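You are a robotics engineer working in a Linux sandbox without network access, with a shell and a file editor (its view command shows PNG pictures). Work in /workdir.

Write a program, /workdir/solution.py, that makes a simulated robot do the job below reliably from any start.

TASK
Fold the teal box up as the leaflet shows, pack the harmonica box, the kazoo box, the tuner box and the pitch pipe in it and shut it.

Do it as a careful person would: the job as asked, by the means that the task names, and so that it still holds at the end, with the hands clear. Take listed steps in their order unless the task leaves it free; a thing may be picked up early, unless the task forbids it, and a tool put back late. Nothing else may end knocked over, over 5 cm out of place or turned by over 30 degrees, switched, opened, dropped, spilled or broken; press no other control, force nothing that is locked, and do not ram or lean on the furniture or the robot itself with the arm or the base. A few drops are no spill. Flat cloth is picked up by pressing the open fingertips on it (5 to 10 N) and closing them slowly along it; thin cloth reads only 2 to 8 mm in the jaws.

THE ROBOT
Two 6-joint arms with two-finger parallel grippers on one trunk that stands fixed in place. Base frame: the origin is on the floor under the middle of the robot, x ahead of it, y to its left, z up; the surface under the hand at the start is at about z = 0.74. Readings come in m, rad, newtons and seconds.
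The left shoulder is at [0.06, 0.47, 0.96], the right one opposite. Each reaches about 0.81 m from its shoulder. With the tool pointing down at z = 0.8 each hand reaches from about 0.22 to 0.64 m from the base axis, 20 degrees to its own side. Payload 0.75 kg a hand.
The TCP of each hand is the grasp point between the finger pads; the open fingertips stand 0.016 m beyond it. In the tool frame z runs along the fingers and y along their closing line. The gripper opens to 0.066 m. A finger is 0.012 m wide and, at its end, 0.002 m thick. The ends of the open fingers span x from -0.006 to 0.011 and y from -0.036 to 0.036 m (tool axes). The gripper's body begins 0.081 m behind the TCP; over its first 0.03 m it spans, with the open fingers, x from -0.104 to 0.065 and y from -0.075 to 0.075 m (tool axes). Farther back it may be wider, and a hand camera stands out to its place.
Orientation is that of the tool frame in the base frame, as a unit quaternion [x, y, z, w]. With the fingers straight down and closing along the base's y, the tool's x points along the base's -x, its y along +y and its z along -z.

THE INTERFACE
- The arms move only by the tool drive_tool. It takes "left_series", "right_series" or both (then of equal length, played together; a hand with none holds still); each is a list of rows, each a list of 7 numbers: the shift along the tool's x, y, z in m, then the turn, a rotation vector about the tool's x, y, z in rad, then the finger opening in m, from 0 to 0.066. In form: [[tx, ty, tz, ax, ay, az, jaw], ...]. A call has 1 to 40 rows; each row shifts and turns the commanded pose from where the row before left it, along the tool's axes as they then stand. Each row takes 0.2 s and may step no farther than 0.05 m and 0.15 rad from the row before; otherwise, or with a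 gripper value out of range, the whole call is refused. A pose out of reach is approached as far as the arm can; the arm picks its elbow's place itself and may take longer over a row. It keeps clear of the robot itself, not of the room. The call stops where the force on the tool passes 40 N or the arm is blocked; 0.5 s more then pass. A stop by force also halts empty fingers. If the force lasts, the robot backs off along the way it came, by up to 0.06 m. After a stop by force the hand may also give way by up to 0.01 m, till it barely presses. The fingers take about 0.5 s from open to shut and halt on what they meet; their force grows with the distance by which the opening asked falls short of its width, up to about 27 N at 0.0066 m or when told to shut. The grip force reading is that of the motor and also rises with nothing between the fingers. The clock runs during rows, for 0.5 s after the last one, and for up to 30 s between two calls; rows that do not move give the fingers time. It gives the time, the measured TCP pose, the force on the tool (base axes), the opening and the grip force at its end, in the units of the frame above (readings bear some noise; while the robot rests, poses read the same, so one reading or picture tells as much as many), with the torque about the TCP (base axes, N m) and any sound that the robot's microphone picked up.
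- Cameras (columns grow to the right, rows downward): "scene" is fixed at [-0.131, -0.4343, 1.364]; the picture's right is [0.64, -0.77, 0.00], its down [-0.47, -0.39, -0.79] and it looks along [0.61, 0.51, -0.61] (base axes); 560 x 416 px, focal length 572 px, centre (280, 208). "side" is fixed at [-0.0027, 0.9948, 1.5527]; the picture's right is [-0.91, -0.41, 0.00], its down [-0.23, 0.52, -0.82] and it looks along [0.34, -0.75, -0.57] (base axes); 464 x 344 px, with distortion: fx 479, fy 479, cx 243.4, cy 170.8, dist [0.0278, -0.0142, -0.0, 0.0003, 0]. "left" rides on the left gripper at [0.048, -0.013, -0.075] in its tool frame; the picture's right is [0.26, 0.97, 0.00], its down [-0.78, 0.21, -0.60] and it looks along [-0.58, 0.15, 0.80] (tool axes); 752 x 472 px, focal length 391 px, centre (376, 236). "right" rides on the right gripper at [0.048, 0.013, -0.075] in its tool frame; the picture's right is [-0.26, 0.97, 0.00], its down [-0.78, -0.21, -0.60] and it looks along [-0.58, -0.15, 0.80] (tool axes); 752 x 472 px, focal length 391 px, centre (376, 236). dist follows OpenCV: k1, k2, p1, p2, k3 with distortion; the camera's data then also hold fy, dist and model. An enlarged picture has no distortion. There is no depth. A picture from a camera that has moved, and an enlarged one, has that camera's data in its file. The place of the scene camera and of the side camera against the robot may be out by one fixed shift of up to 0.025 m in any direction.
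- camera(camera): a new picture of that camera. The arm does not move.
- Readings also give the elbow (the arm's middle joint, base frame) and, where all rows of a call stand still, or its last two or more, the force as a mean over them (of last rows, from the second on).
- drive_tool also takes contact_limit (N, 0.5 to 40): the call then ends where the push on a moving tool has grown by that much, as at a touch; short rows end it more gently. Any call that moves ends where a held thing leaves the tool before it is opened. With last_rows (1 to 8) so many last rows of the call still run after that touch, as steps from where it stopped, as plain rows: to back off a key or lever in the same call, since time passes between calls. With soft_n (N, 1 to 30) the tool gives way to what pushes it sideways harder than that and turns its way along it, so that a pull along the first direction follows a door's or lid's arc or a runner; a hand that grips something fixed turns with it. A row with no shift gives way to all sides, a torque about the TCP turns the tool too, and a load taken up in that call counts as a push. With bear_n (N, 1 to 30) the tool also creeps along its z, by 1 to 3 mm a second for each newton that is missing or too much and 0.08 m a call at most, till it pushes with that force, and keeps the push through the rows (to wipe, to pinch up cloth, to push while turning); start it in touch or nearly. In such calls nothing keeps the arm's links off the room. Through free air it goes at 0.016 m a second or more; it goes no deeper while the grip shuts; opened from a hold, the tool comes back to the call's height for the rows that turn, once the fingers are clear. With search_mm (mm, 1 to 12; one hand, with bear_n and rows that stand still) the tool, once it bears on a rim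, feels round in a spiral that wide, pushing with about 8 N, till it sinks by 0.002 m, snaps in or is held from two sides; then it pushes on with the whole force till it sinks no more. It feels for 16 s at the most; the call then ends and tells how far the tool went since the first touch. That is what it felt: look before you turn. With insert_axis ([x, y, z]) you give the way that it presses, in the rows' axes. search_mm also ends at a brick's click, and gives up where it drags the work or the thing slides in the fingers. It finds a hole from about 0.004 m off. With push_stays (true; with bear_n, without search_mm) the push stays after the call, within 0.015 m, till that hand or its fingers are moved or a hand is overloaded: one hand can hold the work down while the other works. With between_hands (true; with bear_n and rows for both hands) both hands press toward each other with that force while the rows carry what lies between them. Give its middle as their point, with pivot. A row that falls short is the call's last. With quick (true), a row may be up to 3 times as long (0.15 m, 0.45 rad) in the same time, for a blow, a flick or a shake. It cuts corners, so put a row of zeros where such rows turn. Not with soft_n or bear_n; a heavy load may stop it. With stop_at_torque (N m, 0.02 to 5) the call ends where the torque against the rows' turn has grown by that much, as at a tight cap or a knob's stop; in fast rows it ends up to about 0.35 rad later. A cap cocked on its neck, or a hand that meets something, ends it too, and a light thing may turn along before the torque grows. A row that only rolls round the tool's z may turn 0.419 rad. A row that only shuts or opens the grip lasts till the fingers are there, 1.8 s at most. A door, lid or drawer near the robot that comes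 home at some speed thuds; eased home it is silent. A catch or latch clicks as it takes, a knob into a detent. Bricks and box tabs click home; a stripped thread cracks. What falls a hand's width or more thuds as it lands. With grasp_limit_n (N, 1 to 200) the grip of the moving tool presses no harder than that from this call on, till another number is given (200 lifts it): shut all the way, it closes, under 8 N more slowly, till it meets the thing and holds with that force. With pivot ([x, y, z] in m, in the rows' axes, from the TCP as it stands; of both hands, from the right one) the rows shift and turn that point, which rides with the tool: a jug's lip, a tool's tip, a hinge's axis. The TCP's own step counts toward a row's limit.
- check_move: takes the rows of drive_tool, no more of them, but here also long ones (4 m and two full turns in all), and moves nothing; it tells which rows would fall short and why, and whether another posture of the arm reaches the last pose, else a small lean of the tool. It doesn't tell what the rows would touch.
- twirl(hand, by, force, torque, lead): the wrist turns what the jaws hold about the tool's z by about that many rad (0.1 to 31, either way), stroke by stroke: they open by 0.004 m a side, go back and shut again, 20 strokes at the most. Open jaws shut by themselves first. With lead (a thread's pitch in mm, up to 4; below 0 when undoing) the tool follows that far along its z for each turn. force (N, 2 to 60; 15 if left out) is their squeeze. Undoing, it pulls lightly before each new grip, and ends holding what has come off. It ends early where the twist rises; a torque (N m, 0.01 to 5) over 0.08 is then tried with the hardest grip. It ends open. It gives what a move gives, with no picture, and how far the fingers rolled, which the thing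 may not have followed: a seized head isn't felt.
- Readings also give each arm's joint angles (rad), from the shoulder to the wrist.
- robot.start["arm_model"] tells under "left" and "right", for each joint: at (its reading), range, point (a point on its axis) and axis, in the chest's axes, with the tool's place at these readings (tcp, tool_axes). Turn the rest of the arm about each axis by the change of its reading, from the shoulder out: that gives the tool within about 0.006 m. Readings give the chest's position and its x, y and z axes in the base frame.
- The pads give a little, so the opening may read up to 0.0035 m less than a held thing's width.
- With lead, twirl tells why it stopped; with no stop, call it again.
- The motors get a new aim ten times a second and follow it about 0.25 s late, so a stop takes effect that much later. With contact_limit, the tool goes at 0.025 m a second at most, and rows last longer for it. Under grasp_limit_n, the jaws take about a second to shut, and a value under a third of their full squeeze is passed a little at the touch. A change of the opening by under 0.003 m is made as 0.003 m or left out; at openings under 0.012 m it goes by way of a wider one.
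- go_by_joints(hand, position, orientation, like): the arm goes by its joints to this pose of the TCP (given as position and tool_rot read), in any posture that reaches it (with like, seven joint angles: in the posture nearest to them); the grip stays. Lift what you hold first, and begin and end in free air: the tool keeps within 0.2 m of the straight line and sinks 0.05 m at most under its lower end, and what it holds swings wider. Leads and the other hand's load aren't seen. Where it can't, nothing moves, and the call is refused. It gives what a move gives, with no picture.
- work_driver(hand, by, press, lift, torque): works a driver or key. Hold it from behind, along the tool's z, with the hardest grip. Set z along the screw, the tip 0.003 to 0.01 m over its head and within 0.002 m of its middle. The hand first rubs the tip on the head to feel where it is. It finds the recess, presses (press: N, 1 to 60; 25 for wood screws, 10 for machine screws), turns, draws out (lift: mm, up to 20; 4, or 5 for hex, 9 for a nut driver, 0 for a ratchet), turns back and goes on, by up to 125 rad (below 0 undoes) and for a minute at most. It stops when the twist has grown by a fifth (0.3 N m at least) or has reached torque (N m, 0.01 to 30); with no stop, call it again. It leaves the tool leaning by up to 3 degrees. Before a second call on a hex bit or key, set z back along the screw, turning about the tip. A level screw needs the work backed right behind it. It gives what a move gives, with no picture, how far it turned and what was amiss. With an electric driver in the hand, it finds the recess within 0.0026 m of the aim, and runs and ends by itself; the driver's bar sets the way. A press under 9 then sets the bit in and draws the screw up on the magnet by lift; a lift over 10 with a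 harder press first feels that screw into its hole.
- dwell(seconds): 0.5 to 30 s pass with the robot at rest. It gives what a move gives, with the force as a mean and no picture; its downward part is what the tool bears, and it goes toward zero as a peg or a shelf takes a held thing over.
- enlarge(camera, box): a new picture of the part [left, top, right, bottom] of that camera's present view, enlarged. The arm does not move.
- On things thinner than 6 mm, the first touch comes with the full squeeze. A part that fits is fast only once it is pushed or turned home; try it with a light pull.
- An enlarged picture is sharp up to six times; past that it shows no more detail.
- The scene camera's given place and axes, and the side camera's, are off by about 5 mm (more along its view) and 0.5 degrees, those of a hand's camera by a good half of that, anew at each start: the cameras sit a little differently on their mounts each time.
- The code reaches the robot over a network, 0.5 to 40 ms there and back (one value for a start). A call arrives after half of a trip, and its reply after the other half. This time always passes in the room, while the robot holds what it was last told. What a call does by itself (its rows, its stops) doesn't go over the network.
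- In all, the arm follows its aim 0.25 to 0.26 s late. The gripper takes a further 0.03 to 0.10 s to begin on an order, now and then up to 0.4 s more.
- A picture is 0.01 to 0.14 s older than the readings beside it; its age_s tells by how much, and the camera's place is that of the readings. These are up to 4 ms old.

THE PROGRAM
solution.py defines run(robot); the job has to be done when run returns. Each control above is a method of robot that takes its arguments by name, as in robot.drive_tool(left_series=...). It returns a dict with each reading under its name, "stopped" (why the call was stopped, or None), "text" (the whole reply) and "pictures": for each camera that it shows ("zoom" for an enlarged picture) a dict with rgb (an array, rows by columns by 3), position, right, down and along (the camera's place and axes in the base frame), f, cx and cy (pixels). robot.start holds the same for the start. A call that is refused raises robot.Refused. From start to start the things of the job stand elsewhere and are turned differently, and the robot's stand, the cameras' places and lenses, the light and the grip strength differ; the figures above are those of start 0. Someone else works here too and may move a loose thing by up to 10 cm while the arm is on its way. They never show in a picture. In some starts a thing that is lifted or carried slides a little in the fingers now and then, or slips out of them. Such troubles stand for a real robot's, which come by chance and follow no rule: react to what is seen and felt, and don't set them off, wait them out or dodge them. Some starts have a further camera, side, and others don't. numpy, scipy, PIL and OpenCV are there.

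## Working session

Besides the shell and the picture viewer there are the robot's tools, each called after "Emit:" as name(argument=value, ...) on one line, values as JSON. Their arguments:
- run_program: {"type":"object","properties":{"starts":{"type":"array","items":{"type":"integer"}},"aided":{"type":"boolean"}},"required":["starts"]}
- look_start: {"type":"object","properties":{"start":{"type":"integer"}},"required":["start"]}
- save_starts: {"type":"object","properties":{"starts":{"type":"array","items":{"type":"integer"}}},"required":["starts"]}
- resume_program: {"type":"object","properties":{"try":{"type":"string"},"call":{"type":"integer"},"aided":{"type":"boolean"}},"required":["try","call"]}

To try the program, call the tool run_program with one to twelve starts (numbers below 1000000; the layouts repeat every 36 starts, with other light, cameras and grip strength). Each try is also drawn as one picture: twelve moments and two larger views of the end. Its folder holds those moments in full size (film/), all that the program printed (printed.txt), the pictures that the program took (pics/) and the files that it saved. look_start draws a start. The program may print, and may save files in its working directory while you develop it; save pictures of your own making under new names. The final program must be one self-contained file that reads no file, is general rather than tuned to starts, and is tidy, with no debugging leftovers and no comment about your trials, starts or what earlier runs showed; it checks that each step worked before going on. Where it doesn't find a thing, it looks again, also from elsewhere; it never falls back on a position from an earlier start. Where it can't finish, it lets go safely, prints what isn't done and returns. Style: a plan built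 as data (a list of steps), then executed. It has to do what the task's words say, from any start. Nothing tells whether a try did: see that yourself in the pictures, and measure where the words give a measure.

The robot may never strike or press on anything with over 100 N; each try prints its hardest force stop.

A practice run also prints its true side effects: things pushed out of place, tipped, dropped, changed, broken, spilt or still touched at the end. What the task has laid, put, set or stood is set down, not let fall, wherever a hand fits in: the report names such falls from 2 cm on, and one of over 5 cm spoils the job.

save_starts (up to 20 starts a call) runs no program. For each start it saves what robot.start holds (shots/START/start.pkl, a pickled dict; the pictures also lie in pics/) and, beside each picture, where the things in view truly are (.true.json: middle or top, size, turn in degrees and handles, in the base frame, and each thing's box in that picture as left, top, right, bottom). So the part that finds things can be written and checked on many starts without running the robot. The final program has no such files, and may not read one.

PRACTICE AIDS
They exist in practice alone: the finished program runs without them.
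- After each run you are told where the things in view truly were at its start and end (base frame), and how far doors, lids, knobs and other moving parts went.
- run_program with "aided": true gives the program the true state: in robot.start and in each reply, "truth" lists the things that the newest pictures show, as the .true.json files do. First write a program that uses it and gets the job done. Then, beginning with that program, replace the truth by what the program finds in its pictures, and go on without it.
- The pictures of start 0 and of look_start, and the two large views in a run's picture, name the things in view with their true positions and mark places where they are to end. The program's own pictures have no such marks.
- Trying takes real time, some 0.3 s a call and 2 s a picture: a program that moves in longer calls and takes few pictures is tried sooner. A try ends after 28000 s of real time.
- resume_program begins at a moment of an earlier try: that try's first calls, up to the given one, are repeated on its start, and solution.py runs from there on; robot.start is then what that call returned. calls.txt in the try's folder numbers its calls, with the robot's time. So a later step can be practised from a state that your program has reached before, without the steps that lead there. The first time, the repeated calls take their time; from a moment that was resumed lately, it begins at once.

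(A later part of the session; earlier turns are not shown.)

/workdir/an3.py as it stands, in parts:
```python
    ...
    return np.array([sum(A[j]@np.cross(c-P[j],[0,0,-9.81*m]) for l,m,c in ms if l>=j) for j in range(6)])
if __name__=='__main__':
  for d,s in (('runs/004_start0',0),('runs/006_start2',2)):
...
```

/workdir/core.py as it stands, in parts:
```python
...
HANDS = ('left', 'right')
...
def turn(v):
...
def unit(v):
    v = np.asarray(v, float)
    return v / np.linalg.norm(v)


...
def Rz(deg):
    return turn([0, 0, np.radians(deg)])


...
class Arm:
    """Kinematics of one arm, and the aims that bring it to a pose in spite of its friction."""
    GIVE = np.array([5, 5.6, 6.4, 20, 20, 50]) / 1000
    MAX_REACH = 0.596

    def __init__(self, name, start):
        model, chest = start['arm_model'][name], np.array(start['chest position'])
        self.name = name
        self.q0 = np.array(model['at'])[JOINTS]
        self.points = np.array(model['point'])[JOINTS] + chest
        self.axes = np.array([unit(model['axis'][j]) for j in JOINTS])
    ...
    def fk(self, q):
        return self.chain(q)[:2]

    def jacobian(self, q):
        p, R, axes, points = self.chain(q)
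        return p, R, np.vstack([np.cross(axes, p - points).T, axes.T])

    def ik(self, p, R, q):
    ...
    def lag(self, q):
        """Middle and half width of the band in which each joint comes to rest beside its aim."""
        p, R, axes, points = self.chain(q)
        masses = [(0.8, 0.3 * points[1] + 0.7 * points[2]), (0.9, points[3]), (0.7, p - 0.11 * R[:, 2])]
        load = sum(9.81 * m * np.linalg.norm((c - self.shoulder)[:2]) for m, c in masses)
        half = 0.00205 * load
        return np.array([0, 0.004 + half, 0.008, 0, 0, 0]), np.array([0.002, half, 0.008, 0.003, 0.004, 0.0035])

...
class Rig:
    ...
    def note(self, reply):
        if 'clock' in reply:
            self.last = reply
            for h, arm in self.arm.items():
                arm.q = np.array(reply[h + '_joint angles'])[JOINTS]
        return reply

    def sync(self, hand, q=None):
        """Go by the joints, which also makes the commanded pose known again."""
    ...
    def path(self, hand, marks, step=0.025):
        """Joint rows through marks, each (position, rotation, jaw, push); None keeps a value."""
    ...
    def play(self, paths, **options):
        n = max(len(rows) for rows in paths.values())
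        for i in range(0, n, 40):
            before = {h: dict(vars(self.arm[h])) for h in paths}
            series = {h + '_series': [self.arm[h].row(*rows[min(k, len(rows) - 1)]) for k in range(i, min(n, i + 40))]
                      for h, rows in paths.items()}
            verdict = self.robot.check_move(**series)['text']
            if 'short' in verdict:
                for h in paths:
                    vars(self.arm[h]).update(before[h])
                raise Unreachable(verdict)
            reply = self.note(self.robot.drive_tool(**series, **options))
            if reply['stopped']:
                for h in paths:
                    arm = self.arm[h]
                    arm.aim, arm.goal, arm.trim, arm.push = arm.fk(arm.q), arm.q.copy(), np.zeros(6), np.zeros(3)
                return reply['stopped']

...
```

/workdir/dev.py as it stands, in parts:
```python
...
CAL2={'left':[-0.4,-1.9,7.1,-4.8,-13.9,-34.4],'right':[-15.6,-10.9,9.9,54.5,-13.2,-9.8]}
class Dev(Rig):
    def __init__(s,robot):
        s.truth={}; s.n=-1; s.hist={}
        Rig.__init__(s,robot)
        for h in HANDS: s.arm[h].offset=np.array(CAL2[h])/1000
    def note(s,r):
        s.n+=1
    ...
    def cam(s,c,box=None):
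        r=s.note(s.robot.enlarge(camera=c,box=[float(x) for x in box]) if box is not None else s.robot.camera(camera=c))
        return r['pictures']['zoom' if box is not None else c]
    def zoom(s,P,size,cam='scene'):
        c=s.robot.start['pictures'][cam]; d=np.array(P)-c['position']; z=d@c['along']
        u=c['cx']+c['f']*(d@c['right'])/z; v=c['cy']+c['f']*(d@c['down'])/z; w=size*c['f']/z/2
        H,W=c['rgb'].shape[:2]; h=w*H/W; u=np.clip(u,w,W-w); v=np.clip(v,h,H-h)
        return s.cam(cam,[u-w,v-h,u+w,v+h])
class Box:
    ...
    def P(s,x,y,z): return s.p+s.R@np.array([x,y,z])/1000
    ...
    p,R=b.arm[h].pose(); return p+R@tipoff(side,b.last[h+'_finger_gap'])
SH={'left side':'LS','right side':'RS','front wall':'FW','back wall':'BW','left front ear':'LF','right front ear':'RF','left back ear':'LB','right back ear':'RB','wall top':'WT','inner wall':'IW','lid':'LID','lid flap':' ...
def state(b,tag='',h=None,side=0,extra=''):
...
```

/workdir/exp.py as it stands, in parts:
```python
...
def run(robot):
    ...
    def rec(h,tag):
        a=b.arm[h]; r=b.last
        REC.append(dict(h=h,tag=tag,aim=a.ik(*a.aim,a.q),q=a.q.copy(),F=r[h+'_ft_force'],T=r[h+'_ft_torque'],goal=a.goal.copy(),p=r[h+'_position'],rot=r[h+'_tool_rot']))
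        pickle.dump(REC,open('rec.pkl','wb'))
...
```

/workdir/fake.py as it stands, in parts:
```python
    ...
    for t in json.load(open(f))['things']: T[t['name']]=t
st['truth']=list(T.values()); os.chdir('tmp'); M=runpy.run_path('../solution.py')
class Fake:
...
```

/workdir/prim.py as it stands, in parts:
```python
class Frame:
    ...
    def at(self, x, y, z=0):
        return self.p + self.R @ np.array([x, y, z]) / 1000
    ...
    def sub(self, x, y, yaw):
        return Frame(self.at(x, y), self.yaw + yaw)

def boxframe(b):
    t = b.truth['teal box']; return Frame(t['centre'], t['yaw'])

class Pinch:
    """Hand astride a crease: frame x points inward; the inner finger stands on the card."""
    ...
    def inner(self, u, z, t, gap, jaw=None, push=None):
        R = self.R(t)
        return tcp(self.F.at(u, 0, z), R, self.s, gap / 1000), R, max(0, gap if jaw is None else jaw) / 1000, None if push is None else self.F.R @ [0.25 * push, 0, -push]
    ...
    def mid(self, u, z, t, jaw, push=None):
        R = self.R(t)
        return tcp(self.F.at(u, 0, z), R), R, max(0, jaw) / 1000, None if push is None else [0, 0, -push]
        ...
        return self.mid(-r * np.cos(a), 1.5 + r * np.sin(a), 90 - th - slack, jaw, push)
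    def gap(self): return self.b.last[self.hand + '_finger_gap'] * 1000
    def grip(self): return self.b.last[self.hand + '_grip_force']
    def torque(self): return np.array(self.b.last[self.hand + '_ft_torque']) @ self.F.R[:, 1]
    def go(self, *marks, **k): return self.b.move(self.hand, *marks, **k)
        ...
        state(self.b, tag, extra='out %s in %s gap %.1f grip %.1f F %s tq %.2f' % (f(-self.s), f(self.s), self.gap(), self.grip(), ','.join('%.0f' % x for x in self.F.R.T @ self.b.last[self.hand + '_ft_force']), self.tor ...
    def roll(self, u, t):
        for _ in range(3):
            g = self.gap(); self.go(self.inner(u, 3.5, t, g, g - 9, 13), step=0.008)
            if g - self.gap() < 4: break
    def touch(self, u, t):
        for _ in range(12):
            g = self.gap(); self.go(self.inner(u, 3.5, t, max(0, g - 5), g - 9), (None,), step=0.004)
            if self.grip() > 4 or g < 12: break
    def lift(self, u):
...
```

View /workdir/tmp/m.png

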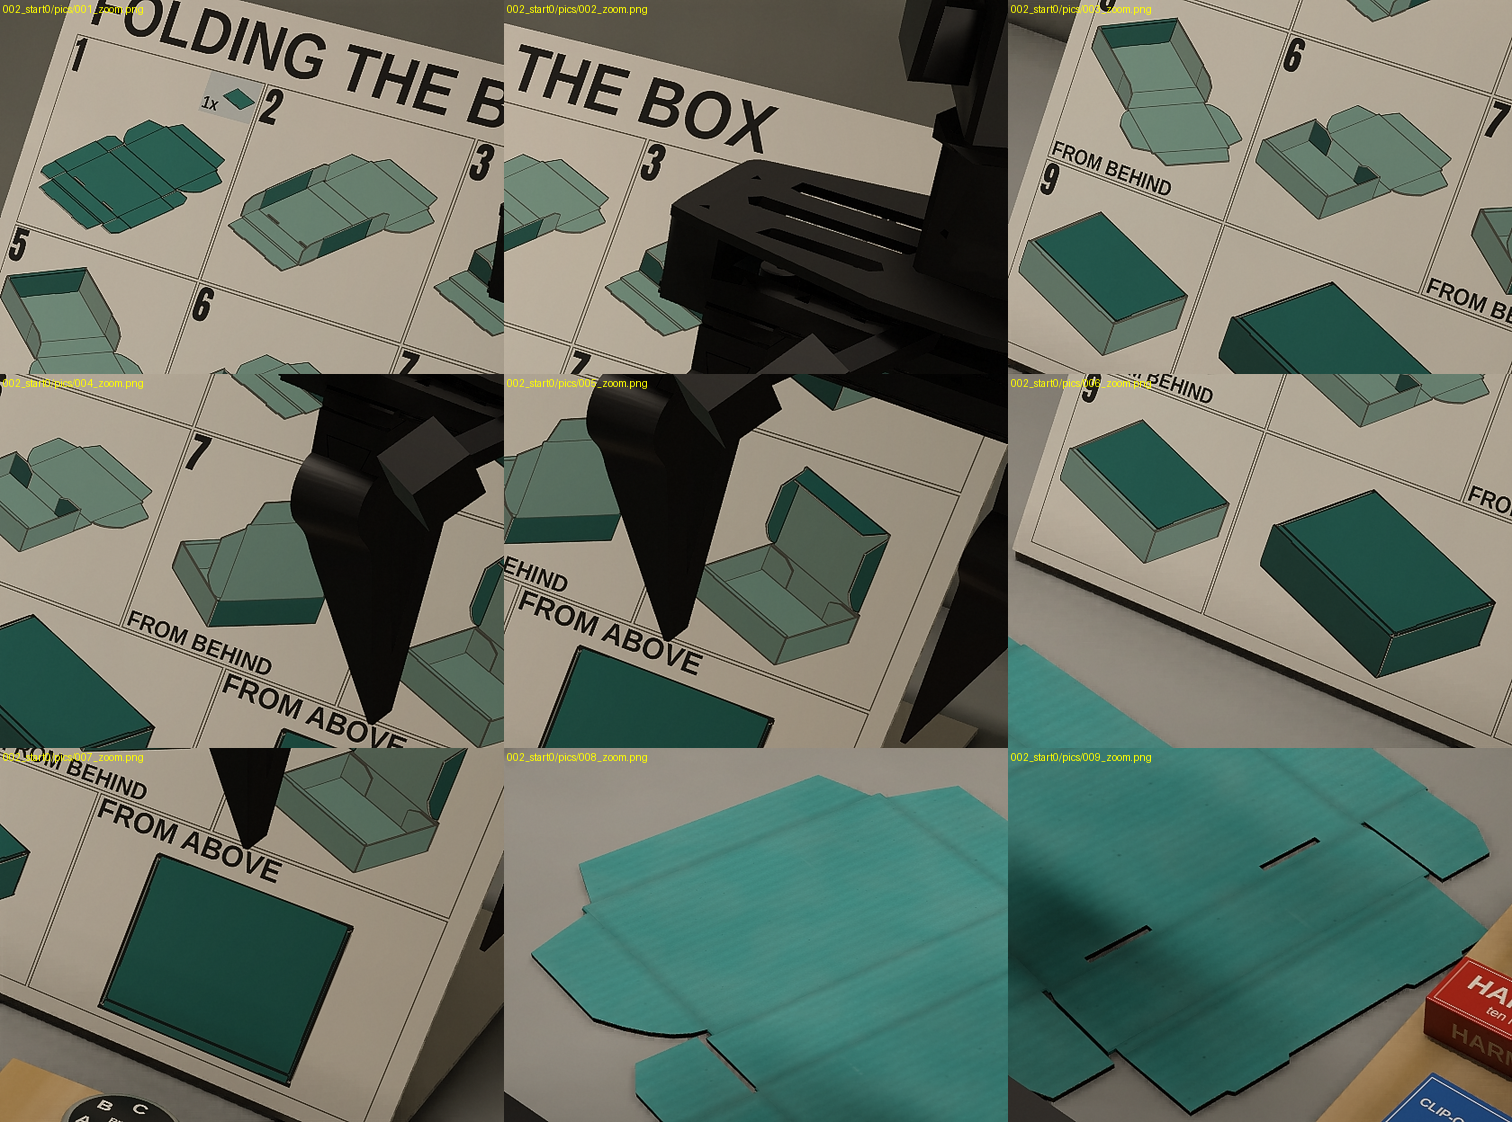

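```bash
cd /workdir && cat > lsim.py <<'EOF'
"""Local design model (my own approximation): python3 lsim.py START [seed] runs solution.py on it."""
import pickle,sys,json,glob,os,copy,numpy as np,mujoco,cv2
from scipy.spatial import ConvexHull
from scipy.spatial.transform import Rotation as Rot
sys.path.insert(0,'/workdir')
from core import Arm,HANDS,turn,turn_of,Rz,unit,Unreachable
def rect(x0,x1,y0,y1): return [(x0,y0),(x1,y0),(x1,y1),(x0,y1)]
def mir(p): return [(-x,y) for x,y in p]
FE=[(100.3,-73.3),(143,-73.3),(143,-113.3),(132.7,-133.2),(100.3,-133.2)]; BE=[(100.3,73.3),(143,73.3),(143,108.2),(132.7,128.2),(100.3,128.2)]
WG=[(92.5,131),(100,133.5),(108,138.5),(115.5,146),(123,157),(131,173.5),(132,177),(132,245.5),(92.5,261)]
PAN={'left side':('base',(-96.5,0),(0,1),mir(rect(96.5,145,-74,74)),148),'right side':('base',(96.5,0),(0,-1),rect(96.5,145,-74,74),148),
 'left front ear':('left side',(-120,-73.3),(-1,0),mir(FE),43),'right front ear':('right side',(120,-73.3),(-1,0),FE,43),
 'left back ear':('left side',(-120,73.3),(1,0),mir(BE),43),'right back ear':('right side',(120,73.3),(1,0),BE,43),
 'front wall':('base',(0,-76.5),(-1,0),rect(-98.5,98.5,-124.6,-76.5),194),'wall top':('front wall',(0,-124.6),(-1,0),rect(-94,94,-131.5,-124.6),188),
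 'inner wall':('wall top',(0,-131.5),(-1,0),[(-94,-131.5),(94,-131.5),(91,-177.8),(-91,-177.8)],188),
 'back wall':('base',(0,76.5),(1,0),rect(-96.7,96.7,76.5,124.5),193),'lid':('back wall',(0,124.5),(1,0),rect(-92.5,92.5,124.5,267.5),186),
 'lid flap':('lid',(0,267.5),(1,0),[(-87.3,267.5),(87.3,267.5),(75.5,307.3),(-75.5,307.3)],175),
 'left lid wing':('lid',(-92.5,196),(0,1),mir(WG),130),'right lid wing':('lid',(92.5,196),(0,-1),WG,130)}
CFG=dict(k=3.0,mu=0.8,mut=0.8,mucc=0.5,noise=0.002,cal=0.0,hard=0.62,y0=14.5,grip=27)
for kv in os.environ.get('CFG','').split():
    k,v=kv.split('='); CFG[k]=float(v)
def S(v): return ' '.join('%.6g'%x for x in np.ravel(v))
def boxv(x0,x1,y0,y1,z0,z1): return np.array([(x,y,z) for x in(x0,x1) for y in(y0,y1) for z in(z0,z1)])
KP=1/(np.array([6.5,3.6,4.2,15,15,50])/1000)
class Sim:
    Refused=RuntimeError
    def __init__(s,start,seed=0,box=None):
        st=pickle.load(open(f'/workdir/shots/{start}/start.pkl','rb')); T={}
        for f in glob.glob(f'/workdir/shots/{start}/pics/*.true.json'):
            for t in json.load(open(f))['things']: T[t['name']]=t
        if box: T['teal box']['centre'][:2]=box[:2]; T['teal box']['yaw']=box[2]
        s.T=T; s.rng=np.random.default_rng(seed); s.arm={h:Arm(h,st) for h in HANDS}; s.meshes=[]; s.local=True
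        def geom(name,v,kind,col,mass=0):
            s.meshes.append((name,np.array(v,float),col))
            return f'<geom name="{name}" type="mesh" mesh="{name}" class="{kind}" mass="{mass}"/>'
        def prism(p): return np.array([(x,y,z) for x,y in p for z in(0,3)])/1000
        def panel(n,poly,col):
            kids=''.join(f'<body name="{k}"><joint name="{k}" pos="{v[1][0]/1000} {v[1][1]/1000} 0.0015" axis="{v[2][0]} {v[2][1]} 0" stiffness="{CFG["k"]*v[4]/1000}" damping="{0.04*v[4]/1000}" armature="1e-5" range="-3.1 3.1" limited="true"/>{panel(k,v[3],(150,170,30) if "ear" not in k and "wing" not in k else (120,200,110))}</body>' for k,v in PAN.items() if v[0]==n)
            return geom(n,prism(poly),'card',col,ConvexHull(poly).volume*0.5e-6)+kids
        t=T['teal box']; W=f'<body name="base" pos="{t["centre"][0]} {t["centre"][1]} 0.74" euler="0 0 {np.radians(t["yaw"])}"><freejoint/>{panel("base",rect(-96.5,96.5,-76.5,76.5),(170,150,40))}</body>'
        for n,col in (('harmonica box',(40,40,200)),('kazoo box',(40,200,220)),('tuner box',(200,80,40)),('pitch pipe',(90,90,90)),('goods board',(120,170,210))):
            if n not in T: continue
            t=T[n]; a,b,c=np.array(t['size'])/2; z=0.744 if 'board' in n else 0.748+c
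            v=boxv(-a,a,-b,b,-c,c) if 'pipe' not in n else [(a*np.cos(u),a*np.sin(u),w) for u in np.arange(16)*np.pi/8 for w in(-c,c)]
            W+=f'<body name="{n}" pos="{t["centre"][0]} {t["centre"][1]} {z}" euler="0 0 {np.radians(t["yaw"])}">{"" if "board" in n else "<freejoint/>"}{geom(n,v,"thing",col,0.05)}</body>'
        ACT=EQ=''
        for h,a in s.arm.items():
            tool=lambda v:np.array(v)@a.R0.T+a.p0
            def rod(p,q,r): return np.array([e+r*np.array(d) for e in(p,q) for d in [(1,0,0),(-1,0,0),(0,1,0),(0,-1,0),(0,0,1),(0,0,-1)]])
            G=''.join(geom(h+n,tool(boxv(*v)),h,(70,70,70)) for n,v in dict(rail=(-.022,.022,-.073,.073,-.1,-.073),cam=(.02,.068,-.03,.03,-.095,-.068),motor=(-.038,.025,-.03,.03,-.2,-.1),d405=(-.115,-.03,-.023,.023,-.145,-.098)).items())
            for sg in(1,-1):
                f=[(x,sg*y,.0165) for x in(-.003,.007) for y in(0,.0015)]+[(x,sg*y,-.0495) for x in(-.0255,.0295) for y in(.0052,.03)]+[(x,sg*y,-.073) for x in(-.02,.02) for y in(.007,.03)]
                G+=f'<body name="{h}f{sg}" gravcomp="1"><joint name="{h}f{sg}" type="slide" axis="{S(sg*a.R0[:,1])}" range="0 0.033" limited="true" damping="120" armature="0.3" solimplimit="0.99 0.999 0.001" solreflimit="0.005 1"/>{geom(h+"f"+str(sg),tool(f),h,(60,60,110) if sg>0 else (60,90,60),0.05)}</body>'
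            half=a.lag(a.q0)[1]; half[1]=0.012; B=G
            for j in range(5,-1,-1):
                extra=geom(h+'fore',rod(a.points[2],a.points[4],0.035),h,(90,90,90)) if j==3 else ''
                B=f'<body gravcomp="1" name="{h}{j}"><inertial pos="{S(a.points[j])}" mass="0.3" diaginertia="1e-3 1e-3 1e-3"/><joint name="{h}{j}" pos="{S(a.points[j])}" axis="{S(a.axes[j])}" ref="{a.q0[j]}" damping="{KP[j]*0.1}" armature="{KP[j]*0.002}" frictionloss="{half[j]*KP[j]}" solimpfriction="0.99 0.999 0.001" solreffriction="0.005 1"/>{extra}{B}</body>'
            W+=B
            ACT+=''.join(f'<position joint="{h}{j}" kp="{KP[j]}"/>' for j in range(6))+f'<position joint="{h}f1" kp="16400" forcelimited="true" forcerange="-54 54"/>'
            EQ+=f'<joint joint1="{h}f1" joint2="{h}f-1" solimp="0.99 0.999 0.001" solref="0.005 1"/>'
        xml=f'''<mujoco><compiler angle="radian" boundmass="0.0005" boundinertia="1e-7"/><option timestep="0.002" integrator="implicitfast" cone="elliptic" impratio="10" iterations="30"><flag multiccd="enable"/></option>
<default><geom solref="0.005 1" solimp="0.99 0.998 0.0005" condim="3"/><default class="card"><geom friction="{CFG['mucc']}" contype="1" conaffinity="7"/></default><default class="thing"><geom friction="0.5" contype="1" conaffinity="7"/></default>
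<default class="left"><geom friction="{CFG['mu']}" contype="2" conaffinity="5" priority="2" solimp="0.95 0.99 0.001"/></default><default class="right"><geom friction="{CFG['mu']}" contype="4" conaffinity="3" priority="2" solimp="0.95 0.99 0.001"/></default></default>
<asset>{''.join(f'<mesh name="{n}" vertex="{S(v)}"/>' for n,v,c in s.meshes)}</asset>
<worldbody><geom name="table" type="plane" size="2 2 1" pos="0 0 0.74" friction="{CFG['mut']}" priority="1" contype="1" conaffinity="7"/>{W}</worldbody><equality>{EQ}</equality><actuator>{ACT}</actuator></mujoco>'''
        s.m=m=mujoco.MjModel.from_xml_string(xml); s.d=d=mujoco.MjData(m)
        s.hulls=[]
        for n,v,c in s.meshes:
            H=ConvexHull(v); faces={}
            for tri,e in zip(H.simplices,H.equations): faces.setdefault(tuple(np.round(e*[1,1,1,100],2)),(e[:3],[]))[1].append(tri)
            s.hulls.append((m.geom(n).bodyid[0],v,c,list(faces.values()),n))
        s.cq=np.array([m.joint(k).qposadr[0] for k in PAN]); s.rest=np.zeros(len(PAN)); s.latched=False
        s.jq={h:m.joint(h+'0').qposadr[0] for h in HANDS}; s.act={'left':0,'right':7}
        s.cmd={h:a.fk(a.q0) for h,a in s.arm.items()}; s.qa={h:a.q0.copy() for h,a in s.arm.items()}; s.jaw={h:0.066 for h in HANDS}
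        s.noise={h:np.zeros(6) for h in HANDS}; s.cal={h:s.rng.normal(0,CFG['cal'],6) for h in HANDS}; s.mid={h:a.lag(a.q0)[0] for h,a in s.arm.items()}
        s.flim={h:CFG['grip'] for h in HANDS}; s.frames=[]; s.events=[]; s.seen=set()
        for h,a in s.arm.items():
            a.MAX_REACH=0.602; a.limits=a.limits+[-0.04,0.04]; d.qpos[s.jq[h]+6:s.jq[h]+8]=0.033; s.qa[h]=a.q0-s.mid[h]
        s.tick(0.2); s.start=dict(st); s.start.update(s.reply()); s.start['pictures']=st['pictures']
    def q(s,h): return s.d.qpos[s.jq[h]:s.jq[h]+6]-s.cal[h]
    def angles(s): return dict(zip(PAN,np.degrees(s.d.qpos[s.cq])))
    def setfold(s,now=None,**rest):
        from dev import SH
        for i,k in enumerate(PAN):
            if SH[k] in rest:
                v=rest[SH[k]]; v=v if isinstance(v,tuple) else (v,v); s.d.qpos[s.cq[i]]=np.radians(v[0]); s.rest[i]=np.radians(v[1])
        s.m.qpos_spring[s.cq]=s.rest; s.tick(0.5)
    def tick(s,dt):
        m,d=s.m,s.d; y0=np.radians(CFG['y0'])
        for h in HANDS:
            i=s.act[h]; d.ctrl[i:i+6]=s.qa[h]+s.mid[h]+s.noise[h]+s.cal[h]; d.ctrl[i+6]=s.jaw[h]/2 if s.jaw[h]>1e-4 else -0.004
            m.actuator_forcerange[i+6]=[-2*s.flim[h],54]
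        for _ in range(int(round(dt/0.01))):
            mujoco.mj_step(m,d,5); th=d.qpos[s.cq]
            s.rest=np.minimum(np.maximum(s.rest,np.where(th>y0,(th-y0)/(1+CFG['hard']),th-y0)),th+y0); m.qpos_spring[s.cq]=s.rest
            if not s.latched:
                a=s.angles()
                if a['front wall']+a['wall top']+a['inner wall']>264 and abs(a['front wall']-90)<12 and abs(a['wall top']-90)<30: s.latch()
            else: m.qpos_spring[s.cq[6:9]]=np.pi/2
        for c in d.contact[:d.ncon]:
            a,b=sorted((m.geom(c.geom1).name,m.geom(c.geom2).name))
            if any(k in a+b for k in('rail','cam','motor','d405','fore')) or (a[:5]=='leftf' and b[:6]=='rightf'):
                if (a,b) not in s.seen: s.seen.add((a,b)); s.events.append('TOUCH %s/%s'%(a,b))
    def latch(s):
        s.latched=True; s.events.append('CLICK')
        for k in('front wall','wall top','inner wall'): s.m.joint(k).stiffness[0]=8; s.m.dof_damping[s.m.joint(k).dofadr[0]]=0.15
        s.m.qpos_spring[s.cq[6:9]]=np.pi/2
    def wrench(s,h):
        p,R,J=s.arm[h].jacobian(s.q(h)); i=s.act[h]
        return -np.linalg.solve(J.T,s.d.actuator_force[i:i+6]+0*KP)
    def contacts(s,pat='f'):
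        out={}; f=np.zeros(6); m,d=s.m,s.d
        for i in range(d.ncon):
            c=d.contact[i]; a,b=m.geom(c.geom1).name,m.geom(c.geom2).name; mujoco.mj_contactForce(m,d,i,f)
            if f[0]>0.05 and 'board' not in a+b: out[a+'/'+b]=out.get(a+'/'+b,0)+f[0]
        return ' '.join('%s=%.1f'%kv for kv in out.items() if kv[1]>0.5)
    def reply(s,stopped=None):
        r=dict(clock=s.d.time,stopped=stopped,text='\n'.join(['chest']+([' '.join(s.events)] if s.events else [])),pictures={}); s.events=[]
        for h in HANDS:
            p,R=s.arm[h].fk(s.q(h)); w=s.wrench(h)
            r.update({h+'_joint angles':np.insert(s.q(h),2,0),h+'_position':p,h+'_tool_rot':Rot.from_matrix(R).as_quat(),h+'_ft_force':w[:3],h+'_ft_torque':w[3:],
              h+'_finger_gap':s.d.qpos[s.jq[h]+6:s.jq[h]+8].sum(),h+'_grip_force':max(0,-s.d.actuator_force[s.act[h]+6]/2)})
        T=[]
        for n,b in [('teal box','base')]+[(k,k) for k in('harmonica box','kazoo box','tuner box','pitch pipe','goods board') if k in s.T]:
            B=s.d.body(b); R=B.xmat.reshape(3,3); T.append(dict(name=n,centre=list(B.xpos),yaw=np.degrees(np.arctan2(R[1,0],R[0,0])),tilt=round(np.degrees(np.arccos(min(1,R[2,2])))),size=s.T[n]['size']))
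        r['truth']=T+[dict(name='teal box '+k,now=v) for k,v in s.angles().items()]
        return r
    def drive_tool(s,left_series=None,right_series=None,contact_limit=None,grasp_limit_n=None,**k):
        ser={h:np.array(v) for h,v in(('left',left_series),('right',right_series)) if v is not None}
        F0={h:s.wrench(h)[:3] for h in ser}; n1={h:s.rng.normal(0,CFG['noise'],6)*[.7,1,1,1,1,1] for h in ser}
        for h in ser:
            assert len(ser[h])<=40 and np.linalg.norm(ser[h][:,:3],axis=1).max()<=0.05 and np.linalg.norm(ser[h][:,3:6],axis=1).max()<=0.15 and 0<=ser[h][:,6].min() and ser[h][:,6].max()<=0.0660001
            if grasp_limit_n: s.flim[h]=min(CFG['grip'],grasp_limit_n)
        for i in range(len(next(iter(ser.values())))):
            qs={}
            for h,v in ser.items():
                p,R=s.cmd[h]; s.cmd[h]=(p+R@v[i,:3],R@turn(v[i,3:6])); q1=s.arm[h].ik(*s.cmd[h],s.qa[h]); qs[h]=(s.qa[h],q1,s.jaw[h])
                s.noise[h]+=(n1[h]-s.noise[h])*min(1,np.abs(q1-s.qa[h]).max()/0.02); s.mid[h],half=s.arm[h].lag(q1); s.m.dof_frictionloss[s.m.joint(h+'1').dofadr[0]]=half[1]*KP[1]
            n=4 if not contact_limit else max(4,int(max(np.linalg.norm(v[i,:3]) for v in ser.values())/0.025/0.05))
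            for u in np.arange(1,n+1)/n:
                for h,(q0,q1,j0) in qs.items(): s.qa[h]=q0+(q1-q0)*u; s.jaw[h]=ser[h][i,6]
                s.tick(0.05)
                for h in ser:
                    F=s.wrench(h)[:3]-s.drag(h)
                    if np.linalg.norm(F)>40 or (contact_limit and np.linalg.norm(F-F0[h])>contact_limit):
                        for g in ser: s.qa[g]=s.q(g)-s.mid[g]; s.cmd[g]=s.arm[g].fk(s.qa[g])
                        s.tick(0.5); return s.reply('force %.0f'%np.linalg.norm(F))
            if all(np.abs(v[i,:6]).max()<1e-9 for v in ser.values()): s.tick(0.3)
        s.tick(0.5); return s.reply()
    def drag(s,h):
        a=s.m.joint(h+'0').dofadr[0]; return -np.linalg.solve(s.arm[h].jacobian(s.q(h))[2].T,KP*0.1*s.d.qvel[a:a+6])[:3]
    def check_move(s,**k): return {'text':'ok'}
    def go_by_joints(s,hand,position,orientation,like):
        h=hand; s.cmd[h]=(np.array(position),Rot.from_quat(orientation).as_matrix()); q0=s.qa[h]; q1=s.arm[h].ik(*s.cmd[h],np.delete(like,2)); n=int(np.abs(q1-q0).max()/0.05)+1
        for u in np.arange(1,n+1)/n: s.qa[h]=q0+(q1-q0)*u; s.tick(0.05)
        s.mid[h]=s.arm[h].lag(q1)[0]; s.tick(0.5); return s.reply()
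    def dwell(s,seconds): s.tick(min(seconds,1)); return s.reply()
    def camera(s,camera): r=s.reply(); r['pictures']=s.start['pictures']; return r
    def enlarge(s,camera,box): r=s.reply(); r['pictures']={'zoom':s.start['pictures'][camera]}; return r
    def draw(s,at,az,el,span,label='',W=380,H=300):
        """Orthographic view toward azimuth az (deg), looking down by el."""
        R=Rz(az); f=R@[np.cos(np.radians(el)),0,-np.sin(np.radians(el))]; r=R@[0,-1,0]; M=np.array([r,np.cross(f,r),f]); sc=W/span
        im=np.full((H,W,3),235,np.uint8); Z=np.full((H,W),9e9); ID=np.zeros((H,W),int); n=0; yy,xx=np.mgrid[:H,:W]
        if abs(el)<3: im[int(H/2+(at[2]-0.74)*sc):]=170
        for b,v,col,faces,name in s.hulls:
            Rb=s.d.xmat[b].reshape(3,3); P=(v@Rb.T+s.d.xpos[b]-at)@M.T*sc+[W/2,H/2,0]
            for e,tris in faces:
                nn=M@Rb@e; n+=1
                if nn[2]>-1e-3: continue
                p=P[np.unique(tris)]; x0,y0=np.maximum(p[:,:2].min(0).astype(int)-1,0); x1,y1=np.minimum(p[:,:2].max(0).astype(int)+2,[W,H])
                if x1<=x0 or y1<=y0: continue
                mk=np.zeros((y1-y0,x1-x0),np.uint8); cv2.fillConvexPoly(mk,cv2.convexHull(np.round((p[:,:2]-[x0,y0])*16).astype(np.int32)),1,shift=4)
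                sl=(slice(y0,y1),slice(x0,x1)); z=np.clip(p[0,2]-(nn[0]*(xx[sl]-p[0,0])+nn[1]*(yy[sl]-p[0,1]))/nn[2],p[:,2].min(),p[:,2].max())
                k=(mk>0)&(z<Z[sl]); Z[sl][k]=z[k]; ID[sl][k]=n; im[sl][k]=np.clip(np.array(col)*(0.9+0.45*abs(nn@unit([.3,-.6,-.7]))),0,255)
        e=(ID!=np.roll(ID,1,0))|(ID!=np.roll(ID,1,1)); im[e]=im[e]//2
        cv2.putText(im,label,(3,12),cv2.FONT_HERSHEY_SIMPLEX,0.42,(0,0,200),1); im[-1]=0; im[:,-1]=0; s.frames.append(im)
    def save(s,cols=4):
        F=s.frames
        if F: F=F+[F[0]*0]*(-len(F)%cols); cv2.imwrite('/workdir/tmp/l.png',np.vstack([np.hstack(F[i:i+cols]) for i in range(0,len(F),cols)]))
if __name__=='__main__':
    import runpy,time,traceback
    t=time.time(); os.chdir('/workdir/tmp'); M=runpy.run_path('../solution.py'); box=eval(os.environ.get('BOX','None'))
    s=Sim(int(sys.argv[1]),int(sys.argv[2]) if len(sys.argv)>2 else 0,box)
    try: M['run'](s)
    except Exception: traceback.print_exc(limit=-3)
    s.save(); print(open('log.txt').read(),end=''); print('sim %.0fs real %.0fs'%(s.d.time,time.time()-t))
EOF
python3 - <<'EOF'
import re
c=open('/workdir/core.py').read()
c=c.replace("GIVE = np.array([5, 5.6, 6.4, 20, 20, 50]) / 1000","GIVE = np.array([6.5, 3.6, 4.2, 15, 15, 50]) / 1000")
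c=c.replace("arm.aim, arm.goal, arm.trim, arm.push = arm.fk(arm.q), arm.q.copy(), np.zeros(6), np.zeros(3)","arm.aim = arm.fk(arm.q - arm.lag(arm.q)[0])\n                    arm.goal, arm.trim, arm.push = arm.q.copy(), np.zeros(6), np.zeros(3)")
open('/workdir/core.py','w').write(c)
d=open('/workdir/dev.py').read()
d=d.replace("        for h in HANDS: s.arm[h].offset=np.array(CAL2[h])/1000\n","        s.local=getattr(robot,'local',False) is True\n        if not s.local:\n            for h in HANDS: s.arm[h].offset=np.array(CAL2[h])/1000\n")
d=d.replace("    def zoom(s,P,size,cam='scene'):\n","    def view(s,P,az,el,size,tag=''):\n        if s.local: s.robot.draw(np.array(P),az,el,size,tag)\n    def zoom(s,P,size,cam='scene'):\n        if s.local: return\n")
open('/workdir/dev.py','w').write(d)
l=open('/workdir/lsim.py').read()
l=l.replace("        from dev import SH\n","").replace("CFG=dict(",re.search(r"SH=\{.*\}",d).group(0)+"\nCFG=dict(",1)
open('/workdir/lsim.py','w').write(l)
EOF
cat > mk.sh <<'EOF'
cat core.py dev.py prim.py exp.py > solution.py
OMP_NUM_THREADS=1 OPENBLAS_NUM_THREADS=1 python3 lsim.py ${1:-2} ${2:-0}
EOF
cat runs/018_start2/log.txt | head -30; sed -n '/^def run/,$p' runs/018_start2/solution.py
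```

```text
#7 press box 399,105,19   out -34.3,2.1 in 31.7,2.1 gap 66.0 grip 0.1 F -4,7,11 tq 0.05
#8 drag box 403,119,20   out -34.5,2.5 in 31.5,2.2 gap 66.0 grip 0.0 F 6,-13,-5 tq 0.12
#9 drag box 407,135,20   out -34.6,2.1 in 31.4,2.2 gap 66.0 grip 0.1 F 6,-10,-1 tq 0.19
#10 drag box 410,153,19   out -34.3,1.9 in 31.7,2.0 gap 66.0 grip 0.1 F 4,-4,-4 tq -0.06
#11 drag box 413,165,19   out -34.3,1.9 in 31.7,1.8 gap 66.0 grip 0.0 F 9,-6,-4 tq 0.06
#12 off box 413,165,19   out -31.2,70.5 in 34.8,70.9 gap 66.0 grip 0.0 F 1,-0,-8 tq -0.19
#16 down box 413,165,19   out -53.9,0.6 in 11.5,4.5 gap 65.5 grip 0.0 F 2,-3,24 tq 0.93
#19 close box 412,164,19   out -49.0,0.6 in 10.4,3.2 gap 59.5 grip 8.4 F 1,2,20 tq -0.38
#20 slow box 412,164,19  LS=7 out -48.7,6.3 in 10.4,2.7 gap 59.2 grip 9.3 F -4,10,20 tq -0.87
#23 stroke1 box 412,164,19  LS=27 out -44.1,21.8 in 2.4,2.7 gap 50.3 grip 9.5 F -8,12,20 tq -0.50
#24 rest box 415,165,19  LS=10 out -60.8,3.1 in 5.0,3.2 gap 65.8 grip 0.0 F 1,-12,3 tq -0.12
#26 touch box 413,166,19  LS=10 out -46.6,3.0 in 3.2,2.9 gap 49.8 grip 6.2 F -5,11,20 tq -0.48
#27 roll box 413,166,19  LS=23 out -44.5,13.3 in 3.7,3.1 gap 49.3 grip 9.8 F -6,13,22 tq -0.70
#28 roll box 413,166,19  LS=36 out -40.6,22.6 in 3.7,2.8 gap 48.5 grip 8.3 F -7,14,23 tq -0.67
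#29 roll box 414,166,19  LS=44 out -36.7,28.1 in 1.0,3.2 gap 45.2 grip 9.0 F -8,12,23 tq -0.36
#30 roll box 415,165,19  LS=52 out -31.8,33.3 in 1.6,3.1 gap 45.0 grip 8.4 F -10,15,23 tq -0.45
#32 rest box 422,166,20  LS=22 out -52.9,30.2 in 10.9,13.2 gap 66.0 grip 0.0 F 5,-12,-7 tq -0.04
#33 down box 422,166,20  LS=22 out -50.3,2.4 in 15.7,2.6 gap 66.0 grip 0.1 F -1,1,19 tq -0.72
#35 touch box 421,166,20  LS=22 out -35.3,2.6 in 15.5,2.7 gap 50.8 grip 6.5 F -4,10,20 tq -0.64
#36 roll box 421,166,20  LS=36 out -32.7,13.0 in 15.5,2.8 gap 49.3 grip 8.5 F -5,9,21 tq -0.70
#38 roll box 421,166,20  LS=48 out -29.2,20.5 in 9.8,2.9 gap 42.8 grip 8.3 F -8,12,24 tq -0.48
#39 roll box 422,166,20  LS=58 out -25.6,27.1 in 8.9,3.6 gap 41.8 grip 8.8 F -10,15,25 tq -0.48
#40 roll box 423,165,20  LS=68 out -19.3,31.9 in 10.1,3.4 gap 41.0 grip 8.3 F -11,17,27 tq -0.43
#41 close box 423,165,20  LS=68 out -19.3,32.3 in 9.9,3.5 gap 41.0 grip 4.5 F -12,16,28 tq -0.41
#42 close box 423,164,20  LS=69 out -18.2,32.4 in 10.2,4.2 gap 40.0 grip 16.8 F -8,12,31 tq 0.06
STOP stopped in row 2 (left hand): the force on the tool passed its limit at 40 N (the readings are from after the stop); the commanded pose is now the measured one
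#43 close box 424,164,20  LS=72 out -16.0,33.3 in 9.0,8.2 gap 35.5 grip 7.1 F -2,5,6 tq -0.47
#44 close box 438,157,21  LS=75 out -1.8,34.4 in 19.2,14.8 gap 28.8 grip 8.6 F 0,-2,14 tq 0.10
#45 close box 438,157,21  LS=79 out 1.0,34.9 in 19.0,17.9 gap 24.8 grip 11.1 F -8,9,19 tq 0.07
#47 close box 438,157,21  LS=79 out 1.0,34.9 in 19.0,17.9 gap 24.8 grip 11.2 F -7,9,20 tq 0.00
def run(robot):
    b=Dev(robot)
    for h in HANDS: b.sync(h)
    drag(b,Frame((0.41,0.25),0))
    B=boxframe(b)
    a=Pinch(b,'left',B.sub(-96.5,0,0),1)
    u=13
    if not a.lift(u): return
    for t in (-12,-22): a.roll(u,t)
    a.st('stroke1')
    a.go(a.inner(u,3.5,t,a.gap()),a.inner(u,3.5,t,66),a.inner(u,3.5,0,66),step=0.006); a.st('rest')
    a.touch(u,0); a.st('touch')
    for t in (-12,-24,-33,-42): a.roll(u,t); a.st('roll')
    a.go(a.inner(u,3.5,t,a.gap()),a.inner(u,3.5,t,66),step=0.004); a.go(a.inner(u,3.5,-15,66,push=0),a.inner(u,10,-15,66)); a.st('rest')
    u=19
    a.go(a.inner(u,10,0,66),a.inner(u,3.5,0,66),a.inner(u,3.5,0,66,push=12),step=0.006); a.st('down')
    a.touch(u,0); a.st('touch')
    for t in (-12,-24,-34,-44): a.roll(u,t); a.st('roll')
    for g in (40,35,30,25,20):
        if g<a.gap(): a.go(a.inner(u,3.5,t,g),(None,),step=0.003,grasp_limit_n=18); a.st('close')
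    b.zoom(B.at(-96,0,30),0.25)
    for dw in (0,5,10,30):
        a.go(a.inner(u,3.5,t,20),(None,),step=0.003); a.st('close')
        if dw: b.note(robot.dwell(seconds=dw)); a.st('held %d'%dw)
        a.go(a.inner(u,3.5,t,35),a.inner(u,3.5,-15,60),step=0.006); a.st('rest')
        a.go(a.inner(u,3.5,-15,45),a.inner(u,3.5,t,35),step=0.006)
    a.go(a.inner(u,3.5,-15,60),a.inner(u,3.5,-5,66,push=0),a.inner(u,80,0,66),step=0.01); a.st('up')
    b.note(robot.dwell(seconds=30)); a.st('30s')
```

```bash
cd /workdir && python3 - <<'EOF'
p=open('prim.py').read()
p=p.replace("    def roll(self, u, t):","        if self.b.local: self.b.view(self.F.at(0,0,45),self.F.yaw+90,0,0.22,tag)\n    def roll(self, u, t):")
open('prim.py','w').write(p)
EOF
cat > exp.py <<'EOF'
def run(robot):
    b=Dev(robot)
    for h in HANDS: b.sync(h)
    B=boxframe(b)
    a=Pinch(b,'left',B.sub(-96.5,0,0),1)
    u=13
    if not a.lift(u): return
    for t in (-12,-22): a.roll(u,t)
    a.st('stroke1')
    a.go(a.inner(u,3.5,t,a.gap()),a.inner(u,3.5,t,66),a.inner(u,3.5,0,66),step=0.006); a.st('rest')
    a.touch(u,0); a.st('touch')
    for t in (-12,-24,-33,-42): a.roll(u,t); a.st('roll')
    a.go(a.inner(u,3.5,t,a.gap()),a.inner(u,3.5,t,66),step=0.004); a.go(a.inner(u,3.5,-15,66,push=0),a.inner(u,10,-15,66)); a.st('rest')
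EOF
BOX="(0.413,0.165,19)" sh mk.sh
```

```text
#5 down box 412,165,19   out -53.9,0.6 in 11.8,4.6 gap 65.8 grip 0.0 F 1,1,25 tq 0.81
#7 close box 412,164,18   out -48.3,0.6 in 6.4,3.3 gap 54.8 grip 3.3 F -4,11,22 tq -0.80
#8 slow box 413,165,18  LS=6 out -47.7,6.3 in 1.2,3.2 gap 49.0 grip 9.0 F -11,18,25 tq -1.84
sim 14s real 2s
```

```bash
cd /workdir && sed -i 's/    if not a.lift(u): return/    a.lift(u)/' exp.py && for m in 0.8 1.0; do CFG="mu=$m" BOX="(0.413,0.165,19)" sh mk.sh; done
```

```text
#5 down box 412,165,19   out -53.9,0.6 in 11.8,4.6 gap 65.8 grip 0.0 F 1,1,25 tq 0.81
#7 close box 412,164,18   out -48.3,0.6 in 6.4,3.3 gap 54.8 grip 3.3 F -4,11,22 tq -0.80
#8 slow box 413,165,18  LS=6 out -47.7,6.3 in 1.2,3.2 gap 49.0 grip 9.0 F -11,18,25 tq -1.84
#10 stroke1 box 415,165,18  LS=23 out -41.3,22.0 in -0.2,4.3 gap 44.8 grip 9.0 F -19,17,25 tq -2.67
#11 rest box 416,165,18  LS=6 out -59.3,3.4 in 5.9,3.2 gap 65.2 grip 0.0 F -2,-17,5 tq 1.08
#13 touch box 417,166,18  LS=7 out -43.3,3.3 in 7.2,3.3 gap 50.6 grip 9.0 F -13,18,25 tq -1.77
#14 roll box 417,166,18  LS=20 out -41.4,13.8 in 5.7,3.4 gap 48.2 grip 9.0 F -15,19,27 tq -2.68
#15 roll box 417,166,18  LS=32 out -37.4,23.2 in 4.3,3.9 gap 46.0 grip 9.0 F -17,19,25 tq -3.17
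#16 roll box 417,166,18  LS=40 out -33.5,29.7 in 4.4,4.2 gap 45.6 grip 9.0 F -20,20,27 tq -3.65
#17 roll box 417,166,18  LS=49 out -28.6,35.4 in 4.8,4.5 gap 45.5 grip 9.0 F -22,20,25 tq -3.95
#19 rest box 418,166,18  LS=21 out -50.6,26.8 in 13.2,9.6 gap 66.0 grip 0.0 F 8,-17,-10 tq 2.13
sim 28s real 5s
#5 down box 412,165,19   out -53.9,0.6 in 11.8,4.6 gap 65.8 grip 0.0 F 1,1,25 tq 0.81
#7 close box 412,164,18   out -49.0,0.6 in 5.9,3.3 gap 54.9 grip 3.8 F -4,11,22 tq -0.79
#8 slow box 412,164,18  LS=6 out -48.4,6.3 in 0.8,3.2 gap 49.3 grip 9.0 F -12,18,25 tq -1.88
#10 stroke1 box 414,165,18  LS=24 out -42.2,21.9 in -0.4,3.9 gap 45.5 grip 9.0 F -20,18,25 tq -2.87
#11 rest box 415,165,18  LS=6 out -59.0,3.4 in 6.2,3.2 gap 65.2 grip 0.0 F -2,-18,4 tq 1.09
#13 touch box 416,166,18  LS=7 out -44.1,3.3 in 6.5,3.2 gap 50.6 grip 9.0 F -13,17,24 tq -1.68
#14 roll box 416,166,18  LS=20 out -42.0,13.9 in 5.1,3.5 gap 48.3 grip 9.0 F -15,19,26 tq -2.63
#15 roll box 417,166,18  LS=32 out -38.0,23.2 in 3.7,3.9 gap 46.0 grip 9.0 F -18,19,25 tq -3.18
#16 roll box 417,166,18  LS=40 out -34.1,29.7 in 3.8,4.2 gap 45.6 grip 9.0 F -20,20,27 tq -3.64
#17 roll box 417,166,18  LS=49 out -29.2,35.4 in 4.2,4.5 gap 45.5 grip 9.0 F -22,20,25 tq -3.94
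#19 rest box 418,166,18  LS=21 out -50.6,26.8 in 13.1,9.6 gap 66.0 grip 0.0 F 8,-17,-10 tq 2.13
sim 28s real 4s
```

View /workdir/tmp/l.png

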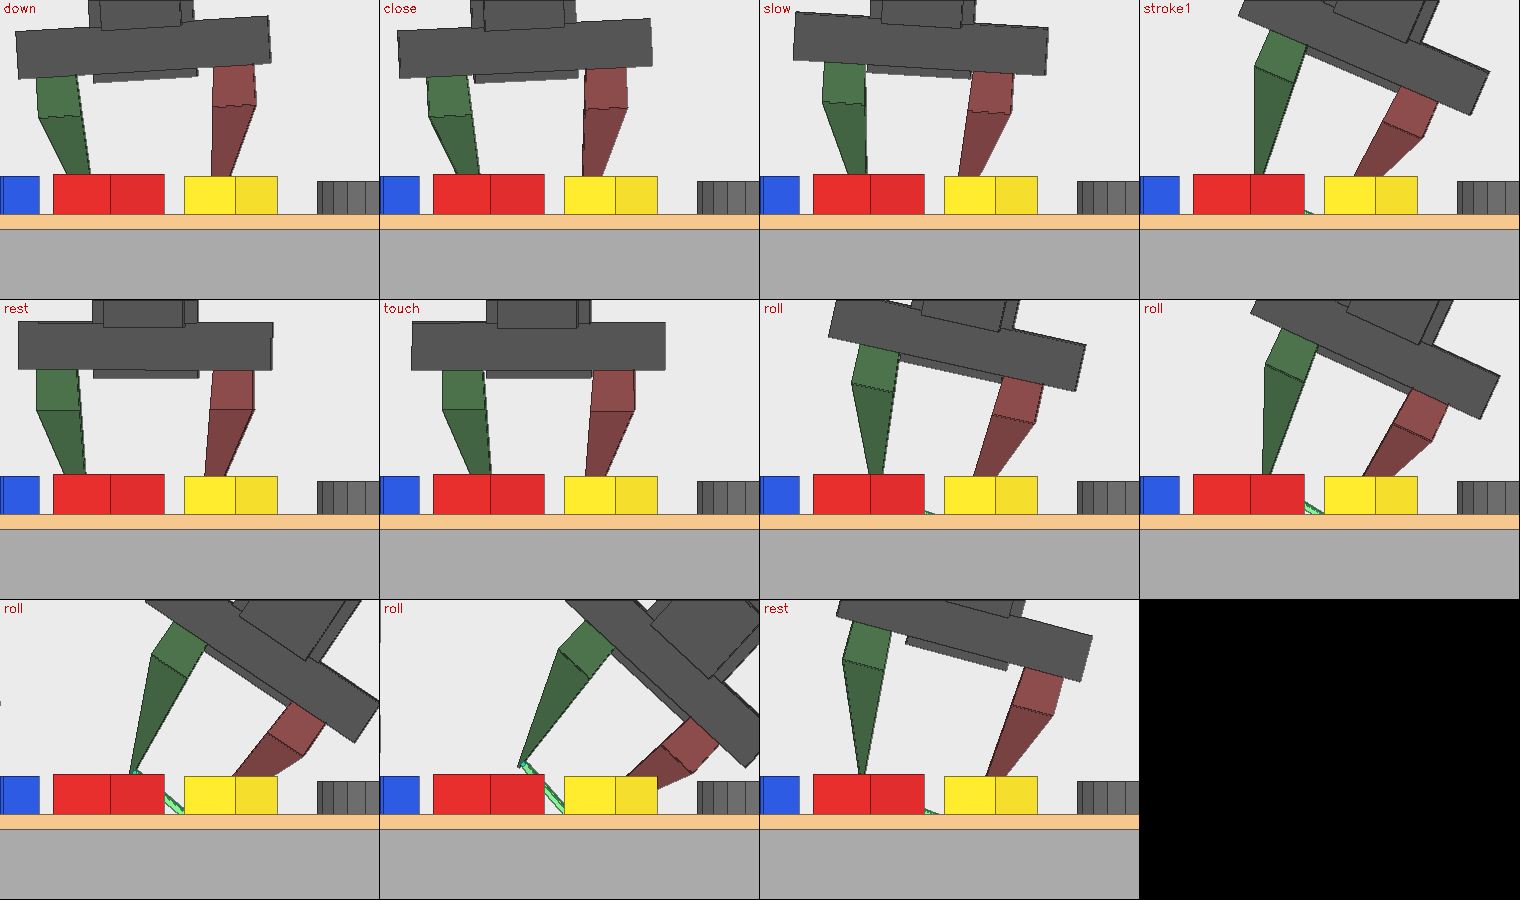

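```bash
cd /workdir && python3 - <<'EOF'
l=open('lsim.py').read()
l=l.replace('impratio="10"','impratio="300"')
l=l.replace("            Rb=s.d.xmat[b].reshape(3,3); P=","            if abs(el)<10 and (name.endswith(('box','pipe','board'))) and np.linalg.norm(s.d.xpos[b]-s.d.body('base').xpos)>0.09: continue\n            Rb=s.d.xmat[b].reshape(3,3); P=")
l=l.replace("W=380,H=300","W=300,H=230").replace("def save(s,cols=4)","def save(s,cols=5)")
open('lsim.py','w').write(l)
EOF
for m in 0.8 1.0; do CFG="mu=$m" BOX="(0.413,0.165,19)" sh mk.sh; done
```

```text
#5 down box 413,165,19   out -53.9,0.6 in 11.8,4.6 gap 65.8 grip 0.0 F 1,1,25 tq 0.81
#7 close box 413,164,18   out -48.2,0.6 in 7.5,3.3 gap 55.8 grip 7.4 F -3,11,22 tq -0.72
#8 slow box 413,164,18  LS=7 out -48.0,6.4 in 7.2,3.2 gap 55.2 grip 9.0 F -10,18,24 tq -2.24
#10 stroke1 box 413,164,18  LS=29 out -42.4,24.3 in 7.3,3.7 gap 53.8 grip 9.0 F -16,19,25 tq -3.19
#11 rest box 413,164,18  LS=9 out -57.3,3.3 in 7.9,3.2 gap 65.3 grip 0.0 F -0,-18,4 tq 1.26
#13 touch box 414,165,18  LS=9 out -45.9,3.4 in 7.3,3.3 gap 53.1 grip 9.0 F -14,18,25 tq -1.84
#14 roll box 414,165,18  LS=23 out -43.9,14.7 in 7.3,3.5 gap 52.4 grip 9.0 F -15,20,27 tq -2.73
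#15 roll box 414,165,18  LS=37 out -39.5,24.9 in 6.4,3.8 gap 50.6 grip 9.0 F -17,20,25 tq -3.26
#17 roll box 414,165,18  LS=44 out -36.3,30.0 in 1.5,4.1 gap 45.9 grip 9.0 F -21,20,26 tq -3.36
#18 roll box 414,165,18  LS=53 out -31.5,35.4 in 1.7,4.3 gap 45.5 grip 9.0 F -23,20,26 tq -3.89
STOP force 40
#20 rest box 414,165,18  LS=24 out -51.6,27.4 in 12.2,10.3 gap 66.0 grip 0.0 F 8,-17,-10 tq 2.13
sim 28s real 6s
#5 down box 413,165,19   out -53.9,0.6 in 11.8,4.6 gap 65.8 grip 0.0 F 1,1,25 tq 0.81
#7 close box 412,164,18   out -49.0,0.6 in 6.9,3.3 gap 56.1 grip 8.4 F -4,11,22 tq -0.69
#8 slow box 412,164,18  LS=7 out -48.7,6.4 in 6.8,3.2 gap 55.6 grip 9.0 F -10,18,24 tq -2.24
#10 stroke1 box 412,164,18  LS=29 out -43.2,24.5 in 6.9,3.7 gap 54.3 grip 9.0 F -17,19,25 tq -3.18
#11 rest box 412,164,18  LS=9 out -57.9,3.4 in 7.3,3.2 gap 65.2 grip 0.0 F -1,-18,4 tq 1.26
#13 touch box 414,165,18  LS=9 out -46.1,3.3 in 6.5,3.2 gap 52.6 grip 9.0 F -14,18,25 tq -1.82
#14 roll box 414,165,18  LS=23 out -44.1,14.6 in 6.6,3.5 gap 51.8 grip 9.0 F -15,20,27 tq -2.72
#15 roll box 414,165,18  LS=37 out -39.5,24.9 in 6.7,3.8 gap 50.8 grip 9.0 F -17,20,25 tq -3.27
#16 roll box 414,165,18  LS=47 out -34.8,31.4 in 6.3,4.0 gap 49.4 grip 9.0 F -18,20,26 tq -3.62
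#17 roll box 415,166,18  LS=48 out -30.8,35.5 in 2.8,4.4 gap 45.7 grip 9.0 F -22,20,24 tq -3.90
#19 rest box 418,167,19  LS=22 out -50.7,26.8 in 13.1,9.6 gap 66.0 grip 0.0 F 8,-17,-10 tq 2.15
sim 28s real 5s
```

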